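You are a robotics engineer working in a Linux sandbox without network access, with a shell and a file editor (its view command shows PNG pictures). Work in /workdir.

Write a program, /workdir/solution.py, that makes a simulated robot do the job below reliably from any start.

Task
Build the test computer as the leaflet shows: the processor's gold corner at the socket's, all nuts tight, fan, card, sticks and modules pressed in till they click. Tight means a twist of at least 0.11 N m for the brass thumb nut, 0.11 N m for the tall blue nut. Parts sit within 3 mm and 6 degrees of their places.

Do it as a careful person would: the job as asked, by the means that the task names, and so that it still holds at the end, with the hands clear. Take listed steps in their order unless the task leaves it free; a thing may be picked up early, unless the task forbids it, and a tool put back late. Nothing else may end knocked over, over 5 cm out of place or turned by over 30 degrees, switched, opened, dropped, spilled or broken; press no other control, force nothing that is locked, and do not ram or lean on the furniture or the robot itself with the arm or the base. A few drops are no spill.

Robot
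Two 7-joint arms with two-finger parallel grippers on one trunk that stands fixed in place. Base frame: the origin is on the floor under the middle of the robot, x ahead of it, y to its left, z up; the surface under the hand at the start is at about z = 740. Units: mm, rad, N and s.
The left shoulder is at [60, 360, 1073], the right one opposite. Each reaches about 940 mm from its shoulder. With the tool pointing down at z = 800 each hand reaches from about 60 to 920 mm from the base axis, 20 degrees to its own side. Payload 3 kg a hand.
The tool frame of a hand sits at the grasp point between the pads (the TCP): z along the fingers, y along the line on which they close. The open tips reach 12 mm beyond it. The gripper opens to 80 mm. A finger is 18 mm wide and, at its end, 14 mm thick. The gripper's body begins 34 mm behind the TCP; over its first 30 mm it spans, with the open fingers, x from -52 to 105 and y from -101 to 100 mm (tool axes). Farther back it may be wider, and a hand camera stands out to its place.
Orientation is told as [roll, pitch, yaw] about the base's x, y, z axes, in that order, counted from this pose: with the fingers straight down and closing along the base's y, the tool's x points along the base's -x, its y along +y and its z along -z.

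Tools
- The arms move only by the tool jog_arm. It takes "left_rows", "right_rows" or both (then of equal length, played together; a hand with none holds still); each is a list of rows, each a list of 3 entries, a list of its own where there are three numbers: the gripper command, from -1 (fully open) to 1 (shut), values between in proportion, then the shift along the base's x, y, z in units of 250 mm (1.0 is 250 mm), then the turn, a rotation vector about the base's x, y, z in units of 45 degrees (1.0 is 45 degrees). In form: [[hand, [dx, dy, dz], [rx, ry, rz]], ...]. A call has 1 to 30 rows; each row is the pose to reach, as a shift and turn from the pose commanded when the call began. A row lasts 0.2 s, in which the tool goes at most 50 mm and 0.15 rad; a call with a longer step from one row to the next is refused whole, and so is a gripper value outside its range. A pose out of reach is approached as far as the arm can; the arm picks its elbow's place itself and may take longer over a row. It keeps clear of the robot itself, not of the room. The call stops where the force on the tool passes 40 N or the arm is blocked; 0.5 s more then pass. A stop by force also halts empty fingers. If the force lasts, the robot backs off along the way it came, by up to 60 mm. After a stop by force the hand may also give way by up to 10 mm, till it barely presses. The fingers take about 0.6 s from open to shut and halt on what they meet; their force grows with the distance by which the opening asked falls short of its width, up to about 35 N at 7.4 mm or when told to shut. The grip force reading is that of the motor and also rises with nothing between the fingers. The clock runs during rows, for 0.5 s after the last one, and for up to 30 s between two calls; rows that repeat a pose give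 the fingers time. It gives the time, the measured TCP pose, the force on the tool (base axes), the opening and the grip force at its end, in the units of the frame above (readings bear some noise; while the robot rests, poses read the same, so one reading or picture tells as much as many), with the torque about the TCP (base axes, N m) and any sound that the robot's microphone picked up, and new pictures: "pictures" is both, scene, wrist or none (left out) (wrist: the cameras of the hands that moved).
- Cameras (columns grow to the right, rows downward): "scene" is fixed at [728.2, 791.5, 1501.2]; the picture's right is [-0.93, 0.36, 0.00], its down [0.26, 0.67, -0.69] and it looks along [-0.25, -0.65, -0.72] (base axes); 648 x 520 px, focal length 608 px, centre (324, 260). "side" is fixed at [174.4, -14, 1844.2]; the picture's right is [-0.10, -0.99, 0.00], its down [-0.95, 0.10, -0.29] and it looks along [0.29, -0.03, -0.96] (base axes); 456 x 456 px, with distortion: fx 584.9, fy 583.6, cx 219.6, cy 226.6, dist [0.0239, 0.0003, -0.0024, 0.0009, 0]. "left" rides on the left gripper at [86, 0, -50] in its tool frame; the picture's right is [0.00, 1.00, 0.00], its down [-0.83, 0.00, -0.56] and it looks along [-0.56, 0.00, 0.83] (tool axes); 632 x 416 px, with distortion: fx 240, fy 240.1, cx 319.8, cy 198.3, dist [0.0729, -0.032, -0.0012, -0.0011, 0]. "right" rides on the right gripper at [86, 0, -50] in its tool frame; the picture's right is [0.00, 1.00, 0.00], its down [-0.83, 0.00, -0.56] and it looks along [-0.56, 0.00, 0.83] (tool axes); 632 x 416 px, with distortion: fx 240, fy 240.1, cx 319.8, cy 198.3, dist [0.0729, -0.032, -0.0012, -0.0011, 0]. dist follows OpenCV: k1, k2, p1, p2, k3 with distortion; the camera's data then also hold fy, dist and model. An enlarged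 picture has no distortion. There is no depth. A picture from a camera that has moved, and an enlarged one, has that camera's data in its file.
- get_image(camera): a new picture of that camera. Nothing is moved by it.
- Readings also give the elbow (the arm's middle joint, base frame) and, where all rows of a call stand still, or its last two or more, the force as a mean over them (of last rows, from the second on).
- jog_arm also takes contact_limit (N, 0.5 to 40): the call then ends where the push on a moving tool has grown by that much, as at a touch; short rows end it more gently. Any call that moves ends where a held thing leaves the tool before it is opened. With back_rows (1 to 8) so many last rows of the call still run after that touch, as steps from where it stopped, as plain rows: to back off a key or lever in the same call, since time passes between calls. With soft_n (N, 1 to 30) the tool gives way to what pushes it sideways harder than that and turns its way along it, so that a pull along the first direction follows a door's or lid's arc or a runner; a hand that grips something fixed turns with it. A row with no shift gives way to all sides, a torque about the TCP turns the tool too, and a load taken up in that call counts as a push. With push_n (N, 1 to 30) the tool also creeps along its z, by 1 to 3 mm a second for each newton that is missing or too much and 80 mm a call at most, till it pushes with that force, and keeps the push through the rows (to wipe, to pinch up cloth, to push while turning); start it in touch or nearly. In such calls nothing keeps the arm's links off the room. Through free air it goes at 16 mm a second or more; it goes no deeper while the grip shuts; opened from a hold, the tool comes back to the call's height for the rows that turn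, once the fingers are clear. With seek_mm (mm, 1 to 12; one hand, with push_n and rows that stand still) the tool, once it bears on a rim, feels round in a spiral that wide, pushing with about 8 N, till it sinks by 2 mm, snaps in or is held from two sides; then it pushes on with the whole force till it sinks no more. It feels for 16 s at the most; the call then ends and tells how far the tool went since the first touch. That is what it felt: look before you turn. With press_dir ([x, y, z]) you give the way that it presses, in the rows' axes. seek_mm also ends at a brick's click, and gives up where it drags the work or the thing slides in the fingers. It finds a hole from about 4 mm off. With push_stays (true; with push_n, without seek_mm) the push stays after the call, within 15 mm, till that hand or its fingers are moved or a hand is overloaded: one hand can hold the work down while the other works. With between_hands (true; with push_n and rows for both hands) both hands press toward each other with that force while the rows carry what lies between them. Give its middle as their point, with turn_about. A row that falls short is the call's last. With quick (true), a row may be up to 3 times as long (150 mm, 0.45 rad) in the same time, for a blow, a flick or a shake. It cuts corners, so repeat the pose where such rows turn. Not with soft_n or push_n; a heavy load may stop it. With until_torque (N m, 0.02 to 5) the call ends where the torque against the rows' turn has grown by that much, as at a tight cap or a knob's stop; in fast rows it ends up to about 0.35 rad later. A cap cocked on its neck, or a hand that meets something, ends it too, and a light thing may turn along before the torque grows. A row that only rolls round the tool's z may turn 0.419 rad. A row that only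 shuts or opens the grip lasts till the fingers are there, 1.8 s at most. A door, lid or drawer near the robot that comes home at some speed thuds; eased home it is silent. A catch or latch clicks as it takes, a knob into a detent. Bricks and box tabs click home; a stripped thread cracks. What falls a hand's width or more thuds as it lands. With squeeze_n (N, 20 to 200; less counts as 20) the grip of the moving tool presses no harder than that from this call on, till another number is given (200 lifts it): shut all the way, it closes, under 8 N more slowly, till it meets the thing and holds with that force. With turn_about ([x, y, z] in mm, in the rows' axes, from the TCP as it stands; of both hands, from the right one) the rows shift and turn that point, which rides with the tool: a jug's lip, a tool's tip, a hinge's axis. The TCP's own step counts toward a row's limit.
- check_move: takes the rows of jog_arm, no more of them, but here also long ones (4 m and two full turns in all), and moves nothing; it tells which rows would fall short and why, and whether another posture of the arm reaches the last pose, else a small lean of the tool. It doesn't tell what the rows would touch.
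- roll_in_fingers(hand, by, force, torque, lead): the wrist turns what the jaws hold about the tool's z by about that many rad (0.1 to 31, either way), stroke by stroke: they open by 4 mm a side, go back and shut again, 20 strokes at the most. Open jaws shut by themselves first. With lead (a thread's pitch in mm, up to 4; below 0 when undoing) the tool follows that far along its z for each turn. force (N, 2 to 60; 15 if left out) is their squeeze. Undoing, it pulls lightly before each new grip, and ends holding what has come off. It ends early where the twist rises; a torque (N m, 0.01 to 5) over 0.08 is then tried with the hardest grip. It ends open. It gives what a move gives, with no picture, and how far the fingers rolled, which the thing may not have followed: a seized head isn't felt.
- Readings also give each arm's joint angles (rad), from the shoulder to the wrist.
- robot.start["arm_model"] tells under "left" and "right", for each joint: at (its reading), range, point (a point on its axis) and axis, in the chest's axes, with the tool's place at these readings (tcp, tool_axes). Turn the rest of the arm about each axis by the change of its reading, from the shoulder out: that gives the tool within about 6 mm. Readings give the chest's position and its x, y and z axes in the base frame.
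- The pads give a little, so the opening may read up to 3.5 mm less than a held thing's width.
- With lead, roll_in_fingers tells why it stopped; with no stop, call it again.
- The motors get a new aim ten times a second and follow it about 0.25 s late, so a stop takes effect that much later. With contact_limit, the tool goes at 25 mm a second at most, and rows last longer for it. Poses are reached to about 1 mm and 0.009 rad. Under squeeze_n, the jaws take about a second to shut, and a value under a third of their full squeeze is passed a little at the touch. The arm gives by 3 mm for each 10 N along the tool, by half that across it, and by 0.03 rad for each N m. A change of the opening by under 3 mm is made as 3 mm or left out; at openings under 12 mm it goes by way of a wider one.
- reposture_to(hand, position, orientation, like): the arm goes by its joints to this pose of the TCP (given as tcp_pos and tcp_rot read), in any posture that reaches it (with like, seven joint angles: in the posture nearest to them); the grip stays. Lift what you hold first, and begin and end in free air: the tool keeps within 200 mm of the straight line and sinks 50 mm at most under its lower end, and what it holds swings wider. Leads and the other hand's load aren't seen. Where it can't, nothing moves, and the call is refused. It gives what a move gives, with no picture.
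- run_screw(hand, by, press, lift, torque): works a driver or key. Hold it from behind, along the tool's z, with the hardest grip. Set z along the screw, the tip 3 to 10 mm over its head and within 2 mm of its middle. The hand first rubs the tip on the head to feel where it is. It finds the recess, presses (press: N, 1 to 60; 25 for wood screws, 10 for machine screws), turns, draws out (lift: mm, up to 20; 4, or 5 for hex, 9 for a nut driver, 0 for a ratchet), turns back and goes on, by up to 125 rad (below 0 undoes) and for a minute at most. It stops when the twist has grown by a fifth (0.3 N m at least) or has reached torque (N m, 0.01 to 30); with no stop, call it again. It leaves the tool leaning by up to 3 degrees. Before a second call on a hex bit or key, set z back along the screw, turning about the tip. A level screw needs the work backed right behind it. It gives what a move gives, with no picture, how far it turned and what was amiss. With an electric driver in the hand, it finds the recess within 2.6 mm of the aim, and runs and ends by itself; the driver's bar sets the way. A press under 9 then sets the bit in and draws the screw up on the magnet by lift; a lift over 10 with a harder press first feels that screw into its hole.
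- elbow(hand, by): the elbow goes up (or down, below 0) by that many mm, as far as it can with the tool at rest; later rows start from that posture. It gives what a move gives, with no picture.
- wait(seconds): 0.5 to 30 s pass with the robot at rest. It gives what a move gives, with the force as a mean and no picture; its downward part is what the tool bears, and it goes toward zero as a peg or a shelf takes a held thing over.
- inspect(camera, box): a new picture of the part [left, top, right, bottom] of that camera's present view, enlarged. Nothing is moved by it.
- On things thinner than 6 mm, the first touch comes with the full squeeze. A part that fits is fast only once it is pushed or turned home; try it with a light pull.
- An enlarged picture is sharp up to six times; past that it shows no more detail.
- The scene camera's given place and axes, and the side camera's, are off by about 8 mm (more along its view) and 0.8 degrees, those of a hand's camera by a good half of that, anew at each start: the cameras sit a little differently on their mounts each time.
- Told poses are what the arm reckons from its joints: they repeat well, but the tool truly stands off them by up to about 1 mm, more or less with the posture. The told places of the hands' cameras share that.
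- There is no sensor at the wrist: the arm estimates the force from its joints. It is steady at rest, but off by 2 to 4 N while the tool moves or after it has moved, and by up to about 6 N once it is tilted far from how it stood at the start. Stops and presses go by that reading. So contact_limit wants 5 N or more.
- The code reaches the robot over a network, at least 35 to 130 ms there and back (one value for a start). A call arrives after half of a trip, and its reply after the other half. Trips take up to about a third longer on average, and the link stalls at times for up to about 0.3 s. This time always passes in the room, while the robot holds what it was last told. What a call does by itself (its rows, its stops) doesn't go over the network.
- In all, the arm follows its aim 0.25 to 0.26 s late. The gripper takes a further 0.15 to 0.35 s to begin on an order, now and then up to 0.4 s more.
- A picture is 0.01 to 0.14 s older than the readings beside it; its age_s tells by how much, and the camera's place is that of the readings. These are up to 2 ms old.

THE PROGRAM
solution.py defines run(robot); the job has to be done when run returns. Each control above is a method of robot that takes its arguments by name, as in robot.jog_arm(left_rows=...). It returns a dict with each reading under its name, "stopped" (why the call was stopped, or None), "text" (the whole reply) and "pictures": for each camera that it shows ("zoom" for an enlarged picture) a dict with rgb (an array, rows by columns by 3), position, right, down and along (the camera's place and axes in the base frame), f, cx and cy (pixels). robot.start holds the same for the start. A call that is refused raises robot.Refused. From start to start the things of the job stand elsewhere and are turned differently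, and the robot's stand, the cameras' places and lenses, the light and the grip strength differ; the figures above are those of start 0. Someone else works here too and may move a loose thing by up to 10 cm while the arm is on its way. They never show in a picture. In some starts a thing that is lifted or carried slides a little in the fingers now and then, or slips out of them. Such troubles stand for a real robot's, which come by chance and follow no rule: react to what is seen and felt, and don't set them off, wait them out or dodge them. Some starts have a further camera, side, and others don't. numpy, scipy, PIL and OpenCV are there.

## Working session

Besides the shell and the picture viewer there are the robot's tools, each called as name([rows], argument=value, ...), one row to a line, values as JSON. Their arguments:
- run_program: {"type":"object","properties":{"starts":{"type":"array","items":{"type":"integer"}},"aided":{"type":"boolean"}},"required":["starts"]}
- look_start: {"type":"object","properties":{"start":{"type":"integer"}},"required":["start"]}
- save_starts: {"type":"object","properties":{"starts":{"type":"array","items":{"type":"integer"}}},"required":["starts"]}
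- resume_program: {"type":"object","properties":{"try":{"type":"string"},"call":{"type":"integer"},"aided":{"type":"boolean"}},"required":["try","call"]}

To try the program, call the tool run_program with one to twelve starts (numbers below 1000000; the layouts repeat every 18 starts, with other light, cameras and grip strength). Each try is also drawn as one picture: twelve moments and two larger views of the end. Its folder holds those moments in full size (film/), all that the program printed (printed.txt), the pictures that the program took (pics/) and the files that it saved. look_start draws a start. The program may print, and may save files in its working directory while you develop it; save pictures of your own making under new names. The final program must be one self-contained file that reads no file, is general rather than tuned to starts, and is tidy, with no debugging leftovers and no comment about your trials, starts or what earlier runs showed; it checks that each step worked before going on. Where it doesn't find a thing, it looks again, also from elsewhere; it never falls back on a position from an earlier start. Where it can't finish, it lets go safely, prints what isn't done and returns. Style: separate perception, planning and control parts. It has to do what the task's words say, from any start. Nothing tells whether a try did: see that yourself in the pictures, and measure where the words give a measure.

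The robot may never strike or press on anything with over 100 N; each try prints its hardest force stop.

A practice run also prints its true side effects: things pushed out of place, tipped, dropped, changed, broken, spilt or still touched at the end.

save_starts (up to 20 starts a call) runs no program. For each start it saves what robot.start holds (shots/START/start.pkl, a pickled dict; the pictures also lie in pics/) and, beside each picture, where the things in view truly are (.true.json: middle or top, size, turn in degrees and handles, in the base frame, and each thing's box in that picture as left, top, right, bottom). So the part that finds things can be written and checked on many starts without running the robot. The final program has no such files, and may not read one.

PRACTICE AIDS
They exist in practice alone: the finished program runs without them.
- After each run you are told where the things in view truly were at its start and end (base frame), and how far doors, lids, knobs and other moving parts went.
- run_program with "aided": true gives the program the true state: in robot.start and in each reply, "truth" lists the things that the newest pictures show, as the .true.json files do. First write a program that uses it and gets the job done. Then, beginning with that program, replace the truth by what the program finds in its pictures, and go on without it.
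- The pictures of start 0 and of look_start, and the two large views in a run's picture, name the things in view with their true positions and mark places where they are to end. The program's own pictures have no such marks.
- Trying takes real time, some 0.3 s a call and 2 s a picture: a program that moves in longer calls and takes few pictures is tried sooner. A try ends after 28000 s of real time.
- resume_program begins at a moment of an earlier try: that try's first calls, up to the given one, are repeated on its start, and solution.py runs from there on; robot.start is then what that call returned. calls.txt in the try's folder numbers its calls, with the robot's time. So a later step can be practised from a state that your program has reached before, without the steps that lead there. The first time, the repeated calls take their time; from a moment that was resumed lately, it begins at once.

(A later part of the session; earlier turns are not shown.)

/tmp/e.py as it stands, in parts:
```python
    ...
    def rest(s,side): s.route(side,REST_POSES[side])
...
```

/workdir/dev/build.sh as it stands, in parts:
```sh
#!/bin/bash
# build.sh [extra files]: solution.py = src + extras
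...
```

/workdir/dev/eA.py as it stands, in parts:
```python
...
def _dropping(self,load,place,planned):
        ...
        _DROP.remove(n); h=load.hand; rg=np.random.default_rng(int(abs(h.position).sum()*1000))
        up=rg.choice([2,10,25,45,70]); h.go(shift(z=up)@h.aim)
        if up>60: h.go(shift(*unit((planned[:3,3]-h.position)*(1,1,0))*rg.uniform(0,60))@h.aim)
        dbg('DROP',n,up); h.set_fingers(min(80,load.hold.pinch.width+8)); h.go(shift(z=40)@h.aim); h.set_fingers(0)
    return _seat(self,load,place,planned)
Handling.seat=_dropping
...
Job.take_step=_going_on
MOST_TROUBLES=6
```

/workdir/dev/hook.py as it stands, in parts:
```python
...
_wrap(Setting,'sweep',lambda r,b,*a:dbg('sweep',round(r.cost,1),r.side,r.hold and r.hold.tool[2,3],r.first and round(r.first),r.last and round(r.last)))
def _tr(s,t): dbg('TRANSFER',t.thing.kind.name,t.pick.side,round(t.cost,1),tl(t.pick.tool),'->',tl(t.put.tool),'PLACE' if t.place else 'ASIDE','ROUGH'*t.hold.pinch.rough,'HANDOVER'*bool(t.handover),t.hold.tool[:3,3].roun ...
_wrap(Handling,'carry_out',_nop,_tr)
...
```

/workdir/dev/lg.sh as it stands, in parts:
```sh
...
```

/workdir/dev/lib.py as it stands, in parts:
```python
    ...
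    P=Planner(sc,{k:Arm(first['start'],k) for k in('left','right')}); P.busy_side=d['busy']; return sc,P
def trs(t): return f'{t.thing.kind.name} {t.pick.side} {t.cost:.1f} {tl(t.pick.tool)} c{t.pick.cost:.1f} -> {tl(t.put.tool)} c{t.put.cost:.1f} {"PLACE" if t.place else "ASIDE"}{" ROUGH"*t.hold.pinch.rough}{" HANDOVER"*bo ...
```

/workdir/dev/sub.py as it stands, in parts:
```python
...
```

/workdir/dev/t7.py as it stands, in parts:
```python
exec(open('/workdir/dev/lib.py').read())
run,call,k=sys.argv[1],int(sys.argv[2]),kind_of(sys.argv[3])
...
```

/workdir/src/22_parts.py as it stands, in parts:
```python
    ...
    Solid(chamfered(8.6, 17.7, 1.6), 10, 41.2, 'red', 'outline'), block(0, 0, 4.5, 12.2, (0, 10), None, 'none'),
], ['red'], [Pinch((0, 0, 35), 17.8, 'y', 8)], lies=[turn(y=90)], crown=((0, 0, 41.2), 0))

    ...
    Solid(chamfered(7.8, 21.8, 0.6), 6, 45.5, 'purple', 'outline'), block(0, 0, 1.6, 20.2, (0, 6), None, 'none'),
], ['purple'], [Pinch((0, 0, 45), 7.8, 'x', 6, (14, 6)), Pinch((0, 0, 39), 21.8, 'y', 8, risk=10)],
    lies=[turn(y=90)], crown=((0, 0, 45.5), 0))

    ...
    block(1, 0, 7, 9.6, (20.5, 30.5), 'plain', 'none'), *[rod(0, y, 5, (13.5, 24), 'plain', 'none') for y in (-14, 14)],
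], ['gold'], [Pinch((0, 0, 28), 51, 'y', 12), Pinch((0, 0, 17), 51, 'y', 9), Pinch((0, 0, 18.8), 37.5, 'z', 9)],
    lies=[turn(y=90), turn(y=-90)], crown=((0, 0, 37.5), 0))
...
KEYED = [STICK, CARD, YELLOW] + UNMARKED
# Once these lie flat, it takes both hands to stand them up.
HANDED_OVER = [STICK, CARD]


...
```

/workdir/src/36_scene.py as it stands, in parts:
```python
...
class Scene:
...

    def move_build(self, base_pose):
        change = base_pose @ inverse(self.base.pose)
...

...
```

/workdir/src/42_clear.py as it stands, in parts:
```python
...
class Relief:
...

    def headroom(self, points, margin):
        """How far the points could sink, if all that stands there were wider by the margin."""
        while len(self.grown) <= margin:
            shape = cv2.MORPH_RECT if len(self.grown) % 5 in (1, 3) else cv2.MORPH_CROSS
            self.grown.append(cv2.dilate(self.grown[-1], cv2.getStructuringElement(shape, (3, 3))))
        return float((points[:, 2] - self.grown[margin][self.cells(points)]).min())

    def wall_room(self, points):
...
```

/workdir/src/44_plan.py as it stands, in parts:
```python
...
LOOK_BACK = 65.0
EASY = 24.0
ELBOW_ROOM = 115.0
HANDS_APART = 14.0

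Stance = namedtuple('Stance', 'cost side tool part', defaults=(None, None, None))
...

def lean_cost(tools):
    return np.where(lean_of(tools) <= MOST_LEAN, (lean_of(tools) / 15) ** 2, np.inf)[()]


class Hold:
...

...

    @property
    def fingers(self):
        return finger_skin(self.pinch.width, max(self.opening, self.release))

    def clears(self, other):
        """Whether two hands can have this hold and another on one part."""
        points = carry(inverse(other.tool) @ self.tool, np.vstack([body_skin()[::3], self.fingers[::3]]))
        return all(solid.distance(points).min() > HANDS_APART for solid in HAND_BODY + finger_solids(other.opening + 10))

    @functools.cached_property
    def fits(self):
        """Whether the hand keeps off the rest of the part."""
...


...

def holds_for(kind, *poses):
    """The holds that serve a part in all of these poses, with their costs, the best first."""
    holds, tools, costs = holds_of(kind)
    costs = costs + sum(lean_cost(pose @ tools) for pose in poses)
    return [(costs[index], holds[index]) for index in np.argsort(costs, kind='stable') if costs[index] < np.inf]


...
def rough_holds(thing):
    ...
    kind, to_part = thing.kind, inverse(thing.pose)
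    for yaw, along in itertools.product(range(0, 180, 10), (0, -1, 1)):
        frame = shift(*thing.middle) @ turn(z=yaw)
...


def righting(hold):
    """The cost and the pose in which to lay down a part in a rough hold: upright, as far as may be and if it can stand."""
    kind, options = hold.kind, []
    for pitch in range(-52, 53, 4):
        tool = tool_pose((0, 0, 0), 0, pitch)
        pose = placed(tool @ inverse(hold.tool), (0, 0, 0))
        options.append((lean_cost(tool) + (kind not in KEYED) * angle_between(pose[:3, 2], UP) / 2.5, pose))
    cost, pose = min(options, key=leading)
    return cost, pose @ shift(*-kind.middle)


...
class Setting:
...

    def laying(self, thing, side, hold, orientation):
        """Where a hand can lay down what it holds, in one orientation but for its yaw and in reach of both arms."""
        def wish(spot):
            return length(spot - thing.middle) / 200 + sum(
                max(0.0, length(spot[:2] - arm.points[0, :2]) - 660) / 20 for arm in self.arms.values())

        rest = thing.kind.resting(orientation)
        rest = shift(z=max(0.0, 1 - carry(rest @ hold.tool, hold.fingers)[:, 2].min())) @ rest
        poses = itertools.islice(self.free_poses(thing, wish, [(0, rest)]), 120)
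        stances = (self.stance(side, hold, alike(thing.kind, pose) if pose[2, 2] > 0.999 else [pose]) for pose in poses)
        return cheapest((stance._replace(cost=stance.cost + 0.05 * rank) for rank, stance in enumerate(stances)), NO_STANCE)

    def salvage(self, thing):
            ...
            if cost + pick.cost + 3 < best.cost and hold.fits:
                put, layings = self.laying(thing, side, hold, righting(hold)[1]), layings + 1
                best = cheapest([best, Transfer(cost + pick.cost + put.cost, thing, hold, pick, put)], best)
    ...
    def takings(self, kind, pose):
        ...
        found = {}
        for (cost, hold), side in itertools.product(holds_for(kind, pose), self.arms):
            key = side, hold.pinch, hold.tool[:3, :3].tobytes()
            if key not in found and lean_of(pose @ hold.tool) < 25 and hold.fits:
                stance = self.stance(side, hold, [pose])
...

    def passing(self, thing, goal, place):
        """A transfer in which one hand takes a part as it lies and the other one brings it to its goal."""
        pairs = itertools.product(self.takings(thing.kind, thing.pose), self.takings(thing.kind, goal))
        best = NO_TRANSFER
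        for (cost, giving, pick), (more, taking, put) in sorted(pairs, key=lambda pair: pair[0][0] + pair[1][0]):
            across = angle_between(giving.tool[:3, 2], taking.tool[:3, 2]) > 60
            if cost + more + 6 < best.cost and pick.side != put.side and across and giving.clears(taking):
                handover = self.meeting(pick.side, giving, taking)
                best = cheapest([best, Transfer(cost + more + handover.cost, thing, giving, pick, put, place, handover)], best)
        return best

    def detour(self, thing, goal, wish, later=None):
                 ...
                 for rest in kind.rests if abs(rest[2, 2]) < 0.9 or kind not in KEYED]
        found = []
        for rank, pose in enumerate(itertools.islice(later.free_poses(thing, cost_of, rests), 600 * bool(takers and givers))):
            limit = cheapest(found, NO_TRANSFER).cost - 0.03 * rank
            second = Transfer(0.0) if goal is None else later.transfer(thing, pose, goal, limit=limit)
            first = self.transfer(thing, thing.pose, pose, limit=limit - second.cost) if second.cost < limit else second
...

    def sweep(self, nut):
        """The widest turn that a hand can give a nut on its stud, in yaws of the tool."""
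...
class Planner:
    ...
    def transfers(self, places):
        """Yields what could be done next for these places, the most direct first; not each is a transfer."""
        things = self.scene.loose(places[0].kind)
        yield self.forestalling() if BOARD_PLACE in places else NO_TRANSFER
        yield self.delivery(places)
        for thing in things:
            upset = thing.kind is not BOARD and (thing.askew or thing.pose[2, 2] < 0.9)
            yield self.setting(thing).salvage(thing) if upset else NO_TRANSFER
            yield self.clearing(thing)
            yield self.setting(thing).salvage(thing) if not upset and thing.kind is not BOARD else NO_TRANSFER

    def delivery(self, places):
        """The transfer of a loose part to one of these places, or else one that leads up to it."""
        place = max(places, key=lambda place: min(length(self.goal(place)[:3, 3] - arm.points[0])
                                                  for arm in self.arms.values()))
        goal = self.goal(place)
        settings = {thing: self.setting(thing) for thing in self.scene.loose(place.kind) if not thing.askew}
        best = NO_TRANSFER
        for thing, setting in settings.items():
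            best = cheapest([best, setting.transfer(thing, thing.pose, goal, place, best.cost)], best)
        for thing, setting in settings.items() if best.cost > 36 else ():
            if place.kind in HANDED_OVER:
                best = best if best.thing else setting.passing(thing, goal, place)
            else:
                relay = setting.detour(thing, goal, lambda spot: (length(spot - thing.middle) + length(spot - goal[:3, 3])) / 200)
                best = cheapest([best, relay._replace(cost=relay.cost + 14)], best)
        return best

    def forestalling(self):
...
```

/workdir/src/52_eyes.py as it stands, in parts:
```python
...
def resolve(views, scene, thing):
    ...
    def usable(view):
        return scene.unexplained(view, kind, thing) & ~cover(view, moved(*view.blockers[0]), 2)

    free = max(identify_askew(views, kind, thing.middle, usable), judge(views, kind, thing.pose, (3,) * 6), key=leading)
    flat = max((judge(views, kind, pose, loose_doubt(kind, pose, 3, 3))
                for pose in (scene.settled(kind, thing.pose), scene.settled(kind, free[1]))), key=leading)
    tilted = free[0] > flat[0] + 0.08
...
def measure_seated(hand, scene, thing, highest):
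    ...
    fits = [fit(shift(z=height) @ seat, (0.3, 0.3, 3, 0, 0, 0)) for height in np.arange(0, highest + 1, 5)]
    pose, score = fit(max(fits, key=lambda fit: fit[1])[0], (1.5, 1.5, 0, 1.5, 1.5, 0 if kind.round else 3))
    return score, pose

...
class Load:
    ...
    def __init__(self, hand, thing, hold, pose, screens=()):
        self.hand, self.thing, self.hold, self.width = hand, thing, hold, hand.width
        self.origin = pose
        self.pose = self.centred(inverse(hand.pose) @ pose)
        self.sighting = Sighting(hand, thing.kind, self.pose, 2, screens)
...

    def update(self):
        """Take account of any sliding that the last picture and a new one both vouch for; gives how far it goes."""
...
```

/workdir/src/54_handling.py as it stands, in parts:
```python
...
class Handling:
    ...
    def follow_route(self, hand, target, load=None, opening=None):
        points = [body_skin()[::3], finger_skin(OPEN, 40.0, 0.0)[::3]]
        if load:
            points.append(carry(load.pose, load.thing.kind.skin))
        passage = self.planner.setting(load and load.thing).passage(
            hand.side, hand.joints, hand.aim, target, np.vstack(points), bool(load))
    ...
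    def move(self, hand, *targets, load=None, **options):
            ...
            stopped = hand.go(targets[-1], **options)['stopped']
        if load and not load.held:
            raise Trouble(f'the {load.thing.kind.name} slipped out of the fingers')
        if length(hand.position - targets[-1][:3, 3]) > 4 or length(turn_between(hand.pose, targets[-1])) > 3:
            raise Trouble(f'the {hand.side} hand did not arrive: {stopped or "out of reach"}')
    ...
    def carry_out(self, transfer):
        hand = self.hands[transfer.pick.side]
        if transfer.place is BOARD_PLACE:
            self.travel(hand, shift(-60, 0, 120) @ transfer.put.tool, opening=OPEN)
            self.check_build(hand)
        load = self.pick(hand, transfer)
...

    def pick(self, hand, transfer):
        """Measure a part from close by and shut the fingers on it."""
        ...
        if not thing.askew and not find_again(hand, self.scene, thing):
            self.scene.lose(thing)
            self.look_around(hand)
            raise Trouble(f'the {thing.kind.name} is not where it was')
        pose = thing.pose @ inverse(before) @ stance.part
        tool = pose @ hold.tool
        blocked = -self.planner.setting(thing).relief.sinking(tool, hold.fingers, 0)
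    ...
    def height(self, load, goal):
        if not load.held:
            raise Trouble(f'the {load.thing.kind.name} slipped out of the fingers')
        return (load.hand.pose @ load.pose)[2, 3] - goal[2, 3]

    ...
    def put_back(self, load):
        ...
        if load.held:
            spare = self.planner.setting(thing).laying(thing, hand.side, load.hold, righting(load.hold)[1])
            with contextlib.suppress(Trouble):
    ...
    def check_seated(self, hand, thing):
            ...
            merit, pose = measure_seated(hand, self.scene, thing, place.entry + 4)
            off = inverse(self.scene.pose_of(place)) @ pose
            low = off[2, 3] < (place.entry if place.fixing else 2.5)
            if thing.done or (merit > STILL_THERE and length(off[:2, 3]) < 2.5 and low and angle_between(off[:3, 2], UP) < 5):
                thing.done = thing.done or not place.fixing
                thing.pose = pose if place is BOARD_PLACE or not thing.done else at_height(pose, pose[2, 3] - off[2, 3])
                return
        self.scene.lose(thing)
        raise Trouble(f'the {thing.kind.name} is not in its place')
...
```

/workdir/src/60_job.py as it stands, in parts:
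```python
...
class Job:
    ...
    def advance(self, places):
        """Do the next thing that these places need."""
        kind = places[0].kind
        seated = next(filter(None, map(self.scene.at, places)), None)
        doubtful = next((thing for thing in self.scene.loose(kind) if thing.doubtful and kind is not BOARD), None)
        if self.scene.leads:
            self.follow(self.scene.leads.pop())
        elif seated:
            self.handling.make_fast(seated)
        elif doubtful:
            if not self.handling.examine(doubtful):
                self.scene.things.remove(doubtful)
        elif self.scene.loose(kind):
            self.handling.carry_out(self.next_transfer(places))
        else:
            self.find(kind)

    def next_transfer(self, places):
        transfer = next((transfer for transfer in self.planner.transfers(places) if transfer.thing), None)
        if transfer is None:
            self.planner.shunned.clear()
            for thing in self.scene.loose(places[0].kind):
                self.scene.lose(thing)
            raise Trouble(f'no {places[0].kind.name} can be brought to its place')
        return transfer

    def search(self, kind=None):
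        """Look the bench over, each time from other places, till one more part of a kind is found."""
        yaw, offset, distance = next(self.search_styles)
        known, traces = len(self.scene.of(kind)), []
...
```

View /workdir/v/a.png

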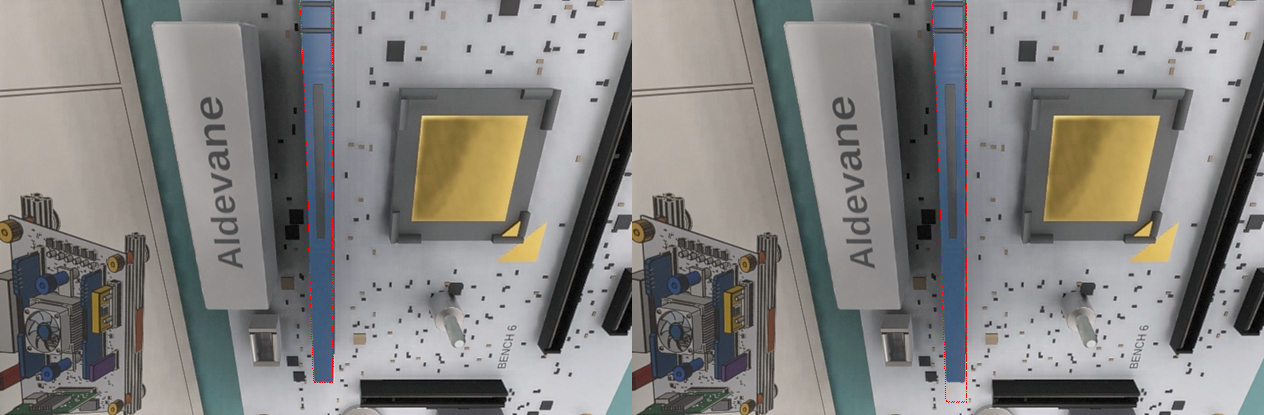

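```bash
cd /workdir; cp -r src /tmp/src_p2; cat > /tmp/p.py <<'EOF'
exec(open('/workdir/dev/sub.py').read())
# perception
sub('52',"""    pose, score = fit(max(fits, key=lambda fit: fit[1])[0], (1.5, 1.5, 0, 1.5, 1.5, 0 if kind.round else 3))
""","""    pose = max(fits, key=lambda fit: fit[1] - abs((fit[0] - thing.pose)[2, 3]) / 80)[0]
    pose, score = fit(pose, (1.5, 1.5, 0, 1.5, 1.5, 0 if kind.round else 3))
""")
sub('36',"""    def move_build(self, base_pose):""","""    def sits(self, place, pose):
        \"\"\"Whether a part in this pose is on its stud or in its slot.\"\"\"
        off = inverse(self.pose_of(place)) @ pose
        skew = min(abs(wrap(heading(off[:, 0]) - yaw)) for yaw in place.kind.turns)
        return (length(off[:2, 3]) < 2.5 and -5 < off[2, 3] < (place.entry if place.fixing else 2.5)
                and angle_between(off[:3, 2], UP) < 5 and (skew < 5 or place.kind.round))

    def move_build(self, base_pose):""")
sub('54',"""            off = inverse(self.scene.pose_of(place)) @ pose
            low = off[2, 3] < (place.entry if place.fixing else 2.5)
            if thing.done or (merit > STILL_THERE and length(off[:2, 3]) < 2.5 and low and angle_between(off[:3, 2], UP) < 5):
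                thing.done = thing.done or not place.fixing
                thing.pose = pose if place is BOARD_PLACE or not thing.done else at_height(pose, pose[2, 3] - off[2, 3])
                return
""","""            if thing.done or (merit > STILL_THERE and self.scene.sits(place, pose)):
                thing.done = thing.done or not place.fixing
                level = self.scene.pose_of(place)[2, 3]
                thing.pose = at_height(pose, level) if thing.done and place is not BOARD_PLACE else pose
                return
""")
# parts
sub('22',"""# Once these lie flat, it takes both hands to stand them up.
HANDED_OVER = [STICK, CARD]
""","")
sub('22',"""], ['red'], [Pinch((0, 0, 35), 17.8, 'y', 8)], lies=[turn(y=90)], crown=((0, 0, 41.2), 0))""",
"""], ['red'], [Pinch((0, 0, 35), 17.8, 'y', 8), Pinch((0, 0, 10), 17.8, 'y', 9), Pinch((0, 0, 10), 8.6, 'x', 7)],
    lies=[turn(y=90)], crown=((0, 0, 41.2), 0))""")
sub('22',"""Pinch((0, 0, 39), 21.8, 'y', 8, risk=10)],
""","""Pinch((0, 0, 39), 21.8, 'y', 8, risk=10),
                Pinch((0, 0, 9), 21.8, 'y', 9.5), Pinch((0, 0, 9), 7.8, 'x', 7)],
""")
sub('22',"""[Pinch((0, 0, 28), 51, 'y', 12), Pinch((0, 0, 17), 51, 'y', 9), Pinch((0, 0, 18.8), 37.5, 'z', 9)],""",
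"""[Pinch((0, 0, 28), 51, 'y', 12), Pinch((0, 0, 17), 51, 'y', 9), Pinch((0, 0, 6), 52, 'y', 9)],""")
# planning
sub('44',"""    \"\"\"The cost and the pose in which to lay down a part in a rough hold: upright, as far as may be and if it can stand.\"\"\"
    kind, options = hold.kind, []
    for pitch in range(-52, 53, 4):
        tool = tool_pose((0, 0, 0), 0, pitch)
        pose = placed(tool @ inverse(hold.tool), (0, 0, 0))
        options.append((lean_cost(tool) + (kind not in KEYED) * angle_between(pose[:3, 2], UP) / 2.5, pose))
    cost, pose = min(options, key=leading)
    return cost, pose @ shift(*-kind.middle)
""","""    \"\"\"The cost and the pose in which to lay down a held part: as nearly upright as may be, a keyed one flat.\"\"\"
    kind, poses = hold.kind, LAYING_TOOLS @ inverse(hold.tool)
    ups = np.array([rest[2, :3] for rest in (kind.rests[1:] if kind in KEYED else kind.rests[:1])])
    agreement = poses[:, 2, :3] @ ups.T
    agreement = np.abs(agreement) if kind in KEYED else agreement
    costs = lean_cost(LAYING_TOOLS) + np.degrees(np.arccos(np.clip(agreement.max(1), -1, 1))) / 2.5
    return costs.min(), placed(poses[costs.argmin()], (0, 0, 0)) @ shift(*-kind.middle)
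""")
sub('44',"""HANDS_APART = 14.0
""","""HANDS_APART, FINGERS_APART = 14.0, 6.0
LAYING_TOOLS = np.array([turn(x=roll) @ tool_pose((0, 0, 0), 0, pitch) for roll in (0, -9, 9, -18, 18)
                         for pitch in range(-24, 49 - abs(roll), 4)])
""")
sub('44',"""        points = carry(inverse(other.tool) @ self.tool, np.vstack([body_skin()[::3], self.fingers[::3]]))
        return all(solid.distance(points).min() > HANDS_APART for solid in HAND_BODY + finger_solids(other.opening + 10))
""","""        return all(solid.distance(carry(inverse(other.tool) @ self.tool, points[::3])).min() > room
                   for points, solids, room in ((self.fingers, finger_solids(other.opening), FINGERS_APART),
                                                (body_skin(), HAND_BODY + finger_solids(other.opening), HANDS_APART))
                   for solid in solids)
""")
sub('44',"""    for yaw, along in itertools.product(range(0, 180, 10), (0, -1, 1)):""",
"""    for yaw, along in itertools.product(range(0, 180, 10), (0, -1, 1) + (-1.9, 1.9) * int(kind.radius > 50)):""")
sub('44',"lean_of(pose @ hold.tool) < 25 and hold.fits","lean_of(pose @ hold.tool) < 33 and hold.fits")
sub('44',"""    def passing(self, thing, goal, place):
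        \"\"\"A transfer in which one hand takes a part as it lies and the other one brings it to its goal.\"\"\"
        pairs = itertools.product(self.takings(thing.kind, thing.pose), self.takings(thing.kind, goal))
        best = NO_TRANSFER
        for (cost, giving, pick), (more, taking, put) in sorted(pairs, key=lambda pair: pair[0][0] + pair[1][0]):
            across = angle_between(giving.tool[:3, 2], taking.tool[:3, 2]) > 60
            if cost + more + 6 < best.cost and pick.side != put.side and across and giving.clears(taking):
                handover = self.meeting(pick.side, giving, taking)
                best = cheapest([best, Transfer(cost + more + handover.cost, thing, giving, pick, put, place, handover)], best)
        return best
""","""    def passing(self, thing, start, goal, place):
        \"\"\"A transfer in which one hand takes a part as it lies and the other one brings it to its goal.\"\"\"
        pairs = itertools.product(self.takings(thing.kind, start), self.takings(thing.kind, goal))
        best = NO_TRANSFER
        for (cost, giving, pick), (more, taking, put) in sorted(pairs, key=lambda pair: pair[0][0] + pair[1][0]):
            across = -0.85 < giving.tool[:3, 2] @ taking.tool[:3, 2] < 0.5
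            if cost + more + 6 < best.cost and pick.side != put.side and across and giving.clears(taking):
                handover = self.meeting(pick.side, giving, taking)
                best = cheapest([best, Transfer(cost + more + handover.cost, thing, giving, pick, put, place, handover)], best)
        return best

    def conveyance(self, thing, start, goal, place=None, limit=np.inf):
        \"\"\"The best transfer by one hand; a keyed part that has fallen over is rather stood up with both.\"\"\"
        passing = self.passing(thing, start, goal, place) if thing.kind in KEYED and start[2, 2] < 0.9 else NO_TRANSFER
        return passing if passing.cost < limit else self.transfer(thing, start, goal, place, limit)
""")
sub('44',"later.transfer(thing, pose, goal, limit=limit)","later.conveyance(thing, pose, goal, limit=limit)")
sub('44',"""    def sweep(self, nut):""","""    def dragging(self, thing):
        \"\"\"A transfer without a hold: shut fingers bear on a part and draw it to where there is more room.\"\"\"
        skin, fingers = carry(thing.pose, thing.kind.skin), finger_skin(0.0)
        tops = Relief(self.scene.corner, moved(thing.kind.bodies, thing.pose))
        ways = [turn(z=yaw)[:3, 0] * DRAG for yaw in range(0, 360, 10)]
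        ways = [(self.relief.hemming(skin + way, 11) + 10 * sum(
            self.relief.hemming(skin + share * way, 0) for share in (0.3, 0.65, 1)), way) for way in ways]
        best = NO_TRANSFER
        for (cost, way), side, yaw, pitch in itertools.product(
                sorted(ways, key=leading), self.arms, range(0, 360, 30), (0, 20)):
            tool = tool_pose(thing.middle + 60 * UP, yaw, pitch) @ shift(z=-FINGER_TIP)
            tool = shift(z=-tops.headroom(carry(tool, fingers), 0)) @ tool
            cost += lean_cost(tool)
            pick, put = (Stance(self.tool_cost(side, shift(z=2) @ pose, fingers, best.cost - cost), side, pose)
                         for pose in (tool, shift(*way) @ tool))
            best = cheapest([best, Transfer(cost + pick.cost + put.cost, thing, None, pick, put)], best)
        return best

    def sweep(self, nut):""")
sub('44',"EASY = 24.0\n","EASY = 24.0\nDRAG = 45.0\n")
sub('42',"""    def headroom(self, points, margin):
        \"\"\"How far the points could sink, if all that stands there were wider by the margin.\"\"\"
        while""","""    def under(self, points, margin):
        \"\"\"The heights at these points, if all that stands there were wider by the margin.\"\"\"
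        while""")
sub('42',"""        return float((points[:, 2] - self.grown[margin][self.cells(points)]).min())
""","""        return self.grown[margin][self.cells(points)]

    def headroom(self, points, margin):
        \"\"\"How far the points could sink.\"\"\"
        return float((points[:, 2] - self.under(points, margin)).min())

    def hemming(self, points, margin):
        \"\"\"How deep the points lie, on average, below what is within the margin of them.\"\"\"
        return float(np.clip(self.under(points, margin) - points[:, 2], 0, 15).mean()) + max(0, margin - self.wall_room(points))
""")
sub('44',"""        things = self.scene.loose(places[0].kind)
        yield self.forestalling() if BOARD_PLACE in places else NO_TRANSFER
        yield self.delivery(places)
        for thing in things:
            upset = thing.kind is not BOARD and (thing.askew or thing.pose[2, 2] < 0.9)
            yield self.setting(thing).salvage(thing) if upset else NO_TRANSFER
            yield self.clearing(thing)
            yield self.setting(thing).salvage(thing) if not upset and thing.kind is not BOARD else NO_TRANSFER

    def delivery(self, places):
        \"\"\"The transfer of a loose part to one of these places, or else one that leads up to it.\"\"\"
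        place = max(places, key=lambda place: min(length(self.goal(place)[:3, 3] - arm.points[0])
                                                  for arm in self.arms.values()))
        goal = self.goal(place)
        settings = {thing: self.setting(thing) for thing in self.scene.loose(place.kind) if not thing.askew}
        best = NO_TRANSFER
        for thing, setting in settings.items():
            best = cheapest([best, setting.transfer(thing, thing.pose, goal, place, best.cost)], best)
        for thing, setting in settings.items() if best.cost > 36 else ():
            if place.kind in HANDED_OVER:
                best = best if best.thing else setting.passing(thing, goal, place)
            else:
                relay = setting.detour(thing, goal, lambda spot: (length(spot - thing.middle) + length(spot - goal[:3, 3])) / 200)
                best = cheapest([best, relay._replace(cost=relay.cost + 14)], best)
        return best
""","""        kind = places[0].kind
        if kind is BOARD:
            yield self.forestalling()
        yield self.delivery(max(places, key=self.remoteness))
        for thing in sorted(self.scene.loose(kind), key=lambda thing: not thing.fallen):
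            setting = self.setting(thing)
            if thing.fallen:
                yield setting.salvage(thing)
                yield setting.dragging(thing)
            yield self.clearing(thing)
            if not thing.fallen and kind not in KEYED + [BOARD]:
                yield setting.salvage(thing)

    def remoteness(self, place):
        return min(length(self.goal(place)[:3, 3] - arm.points[0]) for arm in self.arms.values())

    def delivery(self, place):
        \"\"\"The transfer of a loose part to a place, or else one that leads up to it.\"\"\"
        goal, best = self.goal(place), NO_TRANSFER
        settings = {thing: self.setting(thing) for thing in self.scene.loose(place.kind)}
        for thing, setting in settings.items():
            best = cheapest([best, setting.conveyance(thing, thing.pose, goal, place, best.cost)], best)
        for thing, setting in settings.items() if best.cost > 36 else ():
            relay = setting.detour(thing, goal, lambda spot: (length(spot - thing.middle) + length(spot - goal[:3, 3])) / 200)
            best = cheapest([best, relay._replace(cost=relay.cost + 14)], best)
        return best
""")
sub('36',"""    @property
    def middle(self):
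        return carry(self.pose, self.kind.middle)
""","""    @property
    def middle(self):
        return carry(self.pose, self.kind.middle)

    @property
    def fallen(self):
        return self.askew or self.pose[2, 2] < 0.9
""")
# control
sub('54',"""        hand = self.hands[transfer.pick.side]
        if transfer.place is BOARD_PLACE:""","""        hand = self.hands[transfer.pick.side]
        if transfer.hold is None:
            return self.drag(hand, transfer)
        if transfer.place is BOARD_PLACE:""")
sub('54',"""    def pick(self, hand, transfer):""","""    def drag(self, hand, transfer):
        \"\"\"Draw a part along under the tips of the shut fingers.\"\"\"
        start, end = transfer.pick.tool, transfer.put.tool
        self.planner.shunned.append(transfer.pick)
        self.travel(hand, shift(z=20) @ start, opening=0.0)
        self.scene.lose(transfer.thing)
        hand.go(shift(z=-3) @ start, step=3, contact_limit=TOUCH_N)
        hand.go(at_height(end, hand.aim[2, 3]), step=3, push_n=TOUCH_N)
        self.withdraw(hand)

    def pick(self, hand, transfer):""")
sub('60',"""            if not self.handling.examine(doubtful):
                self.scene.things.remove(doubtful)
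""","""            self.settle_doubt(doubtful, places)
""")
sub('60',"""    def next_transfer(self, places):""","""    def settle_doubt(self, thing, places):
        \"\"\"Examine a part; it may turn out to be gone, or to sit in one of these places.\"\"\"
        if self.handling.examine(thing):
            thing.place = next((place for place in places if self.scene.sits(place, thing.pose)), None)
        else:
            self.scene.things.remove(thing)

    def next_transfer(self, places):""")
EOF
python3 /tmp/p.py; python3 - <<'EOF'
import re
for f in('/workdir/dev/hook.py','/workdir/dev/lib.py'):
    s=open(f).read()
    s=s.replace("def _tr(s,t): dbg(","def _tr(s,t): dbg('TRANSFER DRAG ASIDE',t.thing.kind.name,t.pick.side,round(t.cost,1),tl(t.pick.tool),'->',tl(t.put.tool)) if t.hold is None else dbg(")
    s=s.replace("def trs(t): return f'","def trs(t): return f'DRAG {t.pick.side} {t.cost:.1f} {tl(t.pick.tool)} -> {tl(t.put.tool)}' if t.thing and t.hold is None else f'")
    open(f,'w').write(s)
EOF
(for a in "026_start108 315 mem" "026_start125 344 mem" "026_start125 453 net" "026_start118 380 net" "026_start125 1105 pur"; do timeout 200 python3 dev/t7.py $a; done > /tmp/a.txt 2>&1 &) ; for a in "026_start116 630 yel" "026_start118 469 red" "026_start118 935 pur" "026_start118 1426 yel" "025_start105 778 yel"; do timeout 200 python3 dev/t7.py $a; done; sleep 5; cat /tmp/a.txt
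```

```text
026_start118 [ 671.27 -438.62  751.08   13.92  112.59 -135.03] tray [ 735.72 -394.63] False True
takers [] [] givers [] ['left', 'right']
   none 1
   red module right 29.4 (670,-459,759 y-100 p-0) c1.5 -> (572,51,762 y90 p4) c0.1 ASIDE ROUGH [-0.7 -4.1 21.3] 2
026_start118 [ 728.68 -387.38  761.27   -1.42   87.81    1.29] tray [ 735.72 -394.63] False True
takers [] [] givers ['left', 'right'] ['left', 'right']
   none 3
   purple module right 5.2 (751,-387,772 y0 p-0) c0.9 -> (571,51,755 y90 p4) c0.2 ASIDE ROUGH [-10.1  -0.   23.1] 4
Still running in the background as job /tmp/bash_jobs.1000/26092cc0894e (pid 4499).
```

```bash
cd /workdir; kill -- -$(cat /tmp/bash_jobs.1000/26092cc0894e/pid); pkill -f dev/t7.py; cat /tmp/a.txt; cat > /tmp/q.py <<'EOF'
exec(open('/workdir/dev/lib.py').read())
for run,call,k in (('026_start118',1455,YELLOW),('026_start125',453,CARD),('026_start125',1105,PURPLE)):
    sc,P=state(run,call); th=sc.loose(k)[0]; S=P.setting(th); place=[p for ps in STEPS for p in ps if p.kind is k][0]; goal=P.goal(place); t0=time.time()
    A,B=S.takings(k,th.pose),S.takings(k,goal); print(k.name,[sum(a[2].side==s for a in X) for X in (A,B) for s in P.arms],round(time.time()-t0,1))
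    pairs=[(a,b) for a in A for b in B if a[2].side!=b[2].side and -0.85<a[1].tool[:3,2]@b[1].tool[:3,2]<0.5]
    ok=[(a,b) for a,b in pairs if a[1].clears(b[1])]; print(len(pairs),len(ok),round(time.time()-t0,1))
    ok.sort(key=lambda p:p[0][0]+p[1][0])
    for a,b in ok[:40:8]: print('  ',round(a[0],1),round(b[0],1),a[2].side,a[1].tool[:3,3],b[1].tool[:3,3],round(angle_between(a[1].tool[:3,2],b[1].tool[:3,2])),S.meeting(a[2].side,a[1],b[1]).cost)
EOF
timeout 300 python3 /tmp/q.py
```

```text
026_start108 [ 718.01 -285.26  745.      0.      0.      0.11] tray [ 636.22 -245.37] False False
takers ['right'] ['right'] givers [] []
026_start108 [670.67   7.99 789.89  15.04   4.08 179.29] tray [ 636.22 -245.37] False False
takers ['left', 'right'] ['left', 'right'] givers ['left', 'right'] ['left', 'right']
   none 126
   fan right 3.2 (565,-284,760 y28 p8) c2.2 -> (471,-146,755 y30 p8) c0.5 ASIDE [ 0.  0. 15.] 129
   none 0
026_start125 [504.07 156.08 747.    70.23  67.79  67.79] tray [ 685.05 -245.08] False False
takers [] [] givers [] ['left', 'right']
   none 2
   network card left 12.2 (503,127,753 y20 p0) c2.3 -> (466,5,753 y0 p0) c1.6 ASIDE ROUGH [-28.8   6.2   0.2] 3
026_start118 [ 750.08 -307.59  755.58   88.16  -23.33  -31.57] tray [ 735.72 -394.63] False True
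takers ['right'] [] givers [] ['left', 'right']
   network card right 20.9 (768,-363,760 y-35 p13) c6.6 -> (725,-45,839 y-180 p12) c1.0 PLACE HANDOVER [45.7  8.1 35.6] 2
026_start125 [521.07  38.4  743.9   81.03  60.85 -81.03] tray [ 685.05 -245.08] False False
takers [] [] givers ['left', 'right'] ['left', 'right']
   none 3
   purple module left 10.1 (515,17,754 y-190 p-0) c1.3 -> (535,-100,754 y-120 p0) c1.7 ASIDE ROUGH [-10.3   0.   22.8] 4
yellow module [35, 68, 36, 67] 3.7
4305 0 8.2
network card [0, 0, 34, 22] 1.4
0 0 1.4
purple module [0, 0, 82, 82] 2.2
0 0 2.2
```

```bash
cd /workdir; cat > /tmp/p.py <<'EOF'
exec(open('/workdir/dev/sub.py').read())
sub('44',"""    def clears(self, other):""","""    @functools.cache
    def clears(self, other):""")
sub('44',"""            key = side, hold.pinch, hold.tool[:3, :3].tobytes()
""","""            shallow = length(hold.tool[:3, 3] - hold.pinch.spot) > 0.7 * hold.pinch.slack
            key = side, hold.pinch, hold.tool[:3, :3].tobytes(), shallow
""")
sub('44',"""        for (cost, hold), side in itertools.product(holds_for(kind, pose), self.arms):
            shallow""","""        for (cost, hold), side in itertools.product(holds_for(kind, pose, most_lean=33), self.arms):
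            shallow""")
sub('44',"if key not in found and lean_of(pose @ hold.tool) < 33 and hold.fits:","if key not in found and hold.fits:")
sub('44',"""def lean_cost(tools):
    return np.where(lean_of(tools) <= MOST_LEAN, (lean_of(tools) / 15) ** 2, np.inf)[()]""","""def lean_cost(tools, most=MOST_LEAN):
    return np.where(lean_of(tools) <= most, (lean_of(tools) / 15) ** 2, np.inf)[()]""")
sub('44',"def holds_for(kind, *poses):","def holds_for(kind, *poses, most_lean=MOST_LEAN):")
sub('44',"lean_cost(pose @ tools) for pose in poses)","lean_cost(pose @ tools, most_lean) for pose in poses)")
sub('44',"""    def laying(self, thing, side, hold, orientation):
        \"\"\"Where a hand can lay down what it holds, in one orientation but for its yaw and in reach of both arms.\"\"\"
        def wish(spot):
            return length(spot - thing.middle) / 200 + sum(
                max(0.0, length(spot[:2] - arm.points[0, :2]) - 660) / 20 for arm in self.arms.values())

        rest = thing.kind.resting(orientation)
        rest = shift(z=max(0.0, 1 - carry(rest @ hold.tool, hold.fingers)[:, 2].min())) @ rest
        poses = itertools.islice(self.free_poses(thing, wish, [(0, rest)]), 120)
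        stances = (self.stance(side, hold, alike(thing.kind, pose) if pose[2, 2] > 0.999 else [pose]) for pose in poses)
        return cheapest((stance._replace(cost=stance.cost + 0.05 * rank) for rank, stance in enumerate(stances)), NO_STANCE)
""","""    def laying(self, thing, side, hold):
        \"\"\"Where a hand can lay down what it holds, if may be so that either hand can take it again.\"\"\"
        def wish(spot):
            return length(spot - thing.middle) / 200 + sum(
                max(0.0, length(spot[:2] - arm.points[0, :2]) - 660) / 20 for arm in self.arms.values())

        kind, best = thing.kind, NO_STANCE
        rest = kind.resting(righting(hold)[1])
        rest = shift(z=max(0.0, 1 - carry(rest @ hold.tool, hold.fingers)[:, 2].min())) @ rest
        for rank, pose in enumerate(itertools.islice(self.free_poses(thing, wish, [(0, rest)]), 120)):
            stance = self.stance(side, hold, alike(kind, pose) if pose[2, 2] > 0.999 else [pose])
            cost = stance.cost + 0.05 * rank
            if cost < best.cost:
                cost += (20, 4, 0)[len(self.sides_for(kind, self.scene.settled(kind, pose), limit=EASY / 2))]
            best = cheapest([best, stance._replace(cost=cost)], best)
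        return best
""")
sub('44',"self.laying(thing, side, hold, righting(hold)[1])","self.laying(thing, side, hold)")
sub('54',"laying(thing, hand.side, load.hold, righting(load.hold)[1])","laying(thing, hand.side, load.hold)")
sub('44',"""        found = []
        for rank, pose in enumerate(itertools.islice(later.free_poses(thing, cost_of, rests), 600 * bool(takers and givers))):""",
"""        found, tries = [], bool(takers and givers) * (60 if kind in KEYED else 600)
        for rank, pose in enumerate(itertools.islice(later.free_poses(thing, cost_of, rests), tries)):""")
sub('52',"""    free = max(identify_askew(views, kind, thing.middle, usable), judge(views, kind, thing.pose, (3,) * 6), key=leading)
""","""    fits = [identify_askew(views, kind, thing.middle, usable), judge(views, kind, thing.pose, (3,) * 6)]
    if kind in KEYED:
        fits.append(judge(views, kind, max(fits, key=leading)[1] @ turn(z=180), (1,) * 6))
    free = max(fits, key=likelihood)
""")
sub('52',"""free[1]))), key=leading)""","""free[1]))), key=likelihood)""")
sub('52',"""        return scene.unexplained(view, kind, thing) & ~cover(view, moved(*view.blockers[0]), 2)
""","""        return scene.unexplained(view, kind, thing) & ~cover(view, moved(*view.blockers[0]), 2)

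    def likelihood(fit):
        return fit[0] + 0.04 * (np.trace(fit[1][:3, :3]) > 2.8)
""")
EOF
python3 /tmp/p.py; 
(for a in  "026_start125 453 net" "026_start118 380 net" "026_start125 1105 pur" "026_start118 469 red" "026_start118 935 pur"; do timeout 100 python3 dev/t7.py $a; done > /tmp/a.txt 2>&1 &) ; for a in "026_start116 630 yel"  "026_start118 1426 yel" "026_start118 1455 yel" "025_start105 778 yel"; do timeout 100 python3 -u dev/t7.py $a; done; sleep 5; cat /tmp/a.txt; ls runs/026_start125/states | sed -n '14,24p' | tr '\n' ' '
```

```text
026_start116 [ 655.03 -436.96  780.21  -11.15  178.99   11.92] tray [ 735.44 -294.98] False True
takers ['right'] [] givers [] ['left', 'right']
   yellow module right 13.0 (658,-437,781 y7 p19) c0.1 -> (651,-64,827 y-0 p-12) c1.5 PLACE HANDOVER [-2.6  0.  -1. ] 5
026_start118 [ 583.97 -604.1   746.5  -110.12  -29.98 -110.12] tray [ 735.72 -394.63] False False
takers ['right'] ['right'] givers ['right'] ['left', 'right']
   yellow module right 19.3 (591,-600,756 y30 p30) c2.4 -> (651,-163,827 y0 p-24) c3.4 PLACE HANDOVER [9.3 0.  7.9] 6
026_start118 [565.98 -85.66 746.5  -46.47 -81.03 -46.47] tray [ 735.72 -394.63] False False
takers ['left', 'right'] ['right'] givers ['right'] ['left', 'right']
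   yellow module left 15.4 (563,-81,754 y-60 p2) c6.2 -> (654,-163,828 y0 p-4) c0.4 PLACE HANDOVER [7.5 0.  5.7] 5
025_start105 [ 657.97 -445.69  746.5   -28.67   86.65   28.67] tray [ 685.38 -294.73] False False
takers ['right'] [] givers ['left', 'right'] ['left', 'right']
   yellow module right 39.1 (676,-432,759 y37 p2) c6.0 -> (524,-148,759 y30 p2) c0.7 ASIDE [-12.2   0.   22.9] 70
026_start125 [504.07 156.08 747.    70.23  67.79  67.79] tray [ 685.05 -245.08] False False
takers [] [] givers [] ['left', 'right']
   none 2
   network card left 13.1 (503,127,753 y20 p0) c2.3 -> (557,287,753 y-120 p0) c2.5 ASIDE ROUGH [-28.8   6.2   0.2] 4
026_start118 [ 750.08 -307.59  755.58   88.16  -23.33  -31.57] tray [ 735.72 -394.63] False True
takers ['right'] [] givers [] ['left', 'right']
   network card right 20.9 (768,-363,760 y-35 p13) c6.6 -> (725,-45,839 y-180 p12) c1.0 PLACE HANDOVER [45.7  8.1 35.6] 2
026_start125 [521.07  38.4  743.9   81.03  60.85 -81.03] tray [ 685.05 -245.08] False False
takers [] [] givers ['left', 'right'] ['left', 'right']
   none 4
   purple module left 10.1 (515,17,754 y-190 p-0) c1.3 -> (535,-100,754 y-120 p0) c1.7 ASIDE ROUGH [-10.3   0.   22.8] 6
026_start118 [ 671.27 -438.62  751.08   13.92  112.59 -135.03] tray [ 735.72 -394.63] False True
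takers [] [] givers [] ['left', 'right']
   none 1
   red module right 29.4 (670,-459,759 y-100 p-0) c1.5 -> (572,51,762 y90 p4) c0.1 ASIDE ROUGH [-0.7 -4.1 21.3] 3
026_start118 [ 728.68 -387.38  761.27   -1.42   87.81    1.29] tray [ 735.72 -394.63] False True
takers [] [] givers ['left', 'right'] ['left', 'right']
   none 4
   purple module right 5.2 (751,-387,772 y0 p-0) c0.9 -> (571,51,755 y90 p4) c0.2 ASIDE ROUGH [-10.1  -0.   23.1] 5
0252.pkl 0274.pkl 0285.pkl 0306.pkl 0310.pkl 0319.pkl 0331.pkl 0335.pkl 0344.pkl 0348.pkl 0357.pkl 
```

```bash
cd /workdir; cat > /tmp/q.py <<'EOF'
exec(open('/workdir/dev/lib.py').read())
sc,P=state('026_start125',344); k=STICK
for pose in (shift(772.9,-266.2,759.2)@turn(-0.6,121.5,0.7), sc.tray@shift(49,-40,8)@turn(y=60), sc.tray@shift(49,-85,8)@turn(y=60), sc.tray@shift(-130,-150,34)@turn(z=30)@turn(y=180)):
    th=Thing(k,pose); th.askew=True; sc.things=[t for t in sc.things if t.kind is not k or t.place]+[th]; t0=time.time()
    places=[p for ps in STEPS for p in ps if p.kind is k and not sc.at(p)]
    for t in P.transfers(places):
        print('  ',trs(t),round(time.time()-t0),flush=True)
        if t.thing: break
EOF
timeout 400 python3 /tmp/q.py
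```

```text
   none 3
   memory stick right 61.3 (804,-316,758 y-200 p30) c17.4 -> (492,138,762 y90 p35) c2.0 ASIDE ROUGH [-15.6 -50.4  26.7] 4
   none 0
   none 1
   DRAG right 7.5 (749,-285,778 y60 p0) -> (749,-330,778 y60 p0) 1
   none 0
   memory stick right 16.7 (749,-387,754 y90 p0) c0.9 -> (501,141,764 y30 p0) c2.6 ASIDE ROUGH [  2.1 -57.   16.5] 4
   none 0
   memory stick right 34.2 (555,-395,773 y-240 p0) c1.3 -> (501,22,772 y60 p-0) c1.9 ASIDE ROUGH [0.  0.  1.4] 3
```

```bash
cd /workdir; cat > /tmp/p.py <<'EOF'
exec(open('/workdir/dev/sub.py').read())
sub('44',"""                yield setting.salvage(thing)
                yield setting.dragging(thing)
""","""                dragging = setting.dragging(thing)
                yield cheapest([setting.salvage(thing), dragging._replace(cost=dragging.cost + 40)], None)
""")
sub('54',"""            self.scene.lose(thing)
            self.scene.expect(thing.kind, carry(load.origin, thing.kind.middle))

    def seat""","""            self.scene.lose(thing)
        if thing not in self.scene.things and load.slipped:
            self.scene.expect(thing.kind, carry(load.origin, thing.kind.middle))

    def seat""")
sub('54',"""        if load and not load.held:
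            raise Trouble(f'the {load.thing.kind.name} slipped out of the fingers')
        if length""","""        if load:
            load.check()
        if length""")
sub('54',"""        if not load.held:
            raise Trouble(f'the {load.thing.kind.name} slipped out of the fingers')
        return (load""","""        load.check()
        return (load""")
sub('52',"        self.origin = pose\n","        self.origin, self.slipped = pose, False\n")
sub('52',"""    def update(self):""","""    def check(self):
        if not self.held:
            self.slipped = True
            raise Trouble(f'the {self.thing.kind.name} slipped out of the fingers')

    def update(self):""")
import os; os.chdir('/workdir/dev')
sub('eA.py',"h.go(shift(z=up)@h.aim)","h.go(shift(z=up)@h.aim); h.go(shift(*rg.normal(0,3,2))@h.aim)")
sub('eA.py',"h.set_fingers(0)\n","h.set_fingers(0); load.check()\n")
sub('eA.py',"MOST_TROUBLES=6","MOST_TROUBLES=6; MOST_MOVES=22")
sub('eA.py',"rg.choice([2,10,25,45,70])","rg.choice([5,12,25,45,70])")
EOF
python3 /tmp/p.py; dev/lg.sh 026_start125 320 331; echo '{"skip":[2,5],"drop":["proc","heat","fan","mem","net","red","purple","yellow"]}' > dev/cfg.json; dev/build.sh dev/hook.py dev/eA.py
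```

```text
[320] r  3r g31  > 766.2 -233.3 839.5 | -0.1 -0.2 90.1 | F 0 -1 -0 w 30.7 
[322] again v115 memory stick True 0.72 d [ 0.3 -0.9 0. ] [ 0. 0. -0.1]
[323] r  3r g15  > 767.0 -233.9 800.4 | -0.1 -0.2 90.1 | F -0 -3 0 w 14.7 
[324] r  8r g15 contact=10 > 767.1 -234.1 774.6 | -0.1 -0.2 90.1 | F 1 -2 1 w 14.7 
[325] r  3r g0  > 766.8 -233.6 774.8 | 0.0 0.1 90.1 | F 0 -1 0 w 6.0 
[327] sight v116 memory stick 0.88 [-0.1 0.1 -1.8 -0. 0.2 0. ]
[328] r  4r g0  > 766.5 -233.4 790.6 | 0.0 0.0 90.1 | F -2 -1 -1 w 6.0 
[329] r  14r g0  > 761.5 -222.9 862.0 | 0.0 0.1 90.1 | F 1 0 -1 w 0.0 row 4: the held thing left the tool
[330] r  3r g15  > 761.4 -222.8 862.0 | 0.0 0.1 90.1 | F 1 0 -1 w 15.0 
[330] TROUBLE the memory stick slipped out of the fingers
[331] r  5r g15 contact=15 > 761.8 -223.1 906.9 | 0.0 0.1 90.1 | F 2 1 1 w 15.0 
```

```bash
cd /workdir; cat > /tmp/p.py <<'EOF'
exec(open('/workdir/dev/sub.py').read())
sub('54',"""        if thing not in self.scene.things and load.slipped:
            self.scene.expect(thing.kind, carry(load.origin, thing.kind.middle))
""","")
sub('52',"        self.origin, self.slipped = pose, False\n","        self.origin = pose\n")
sub('52',"            self.slipped = True\n","")
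EOF
python3 /tmp/p.py; dev/build.sh dev/hook.py dev/eA.py
```

```text
(no output)
```

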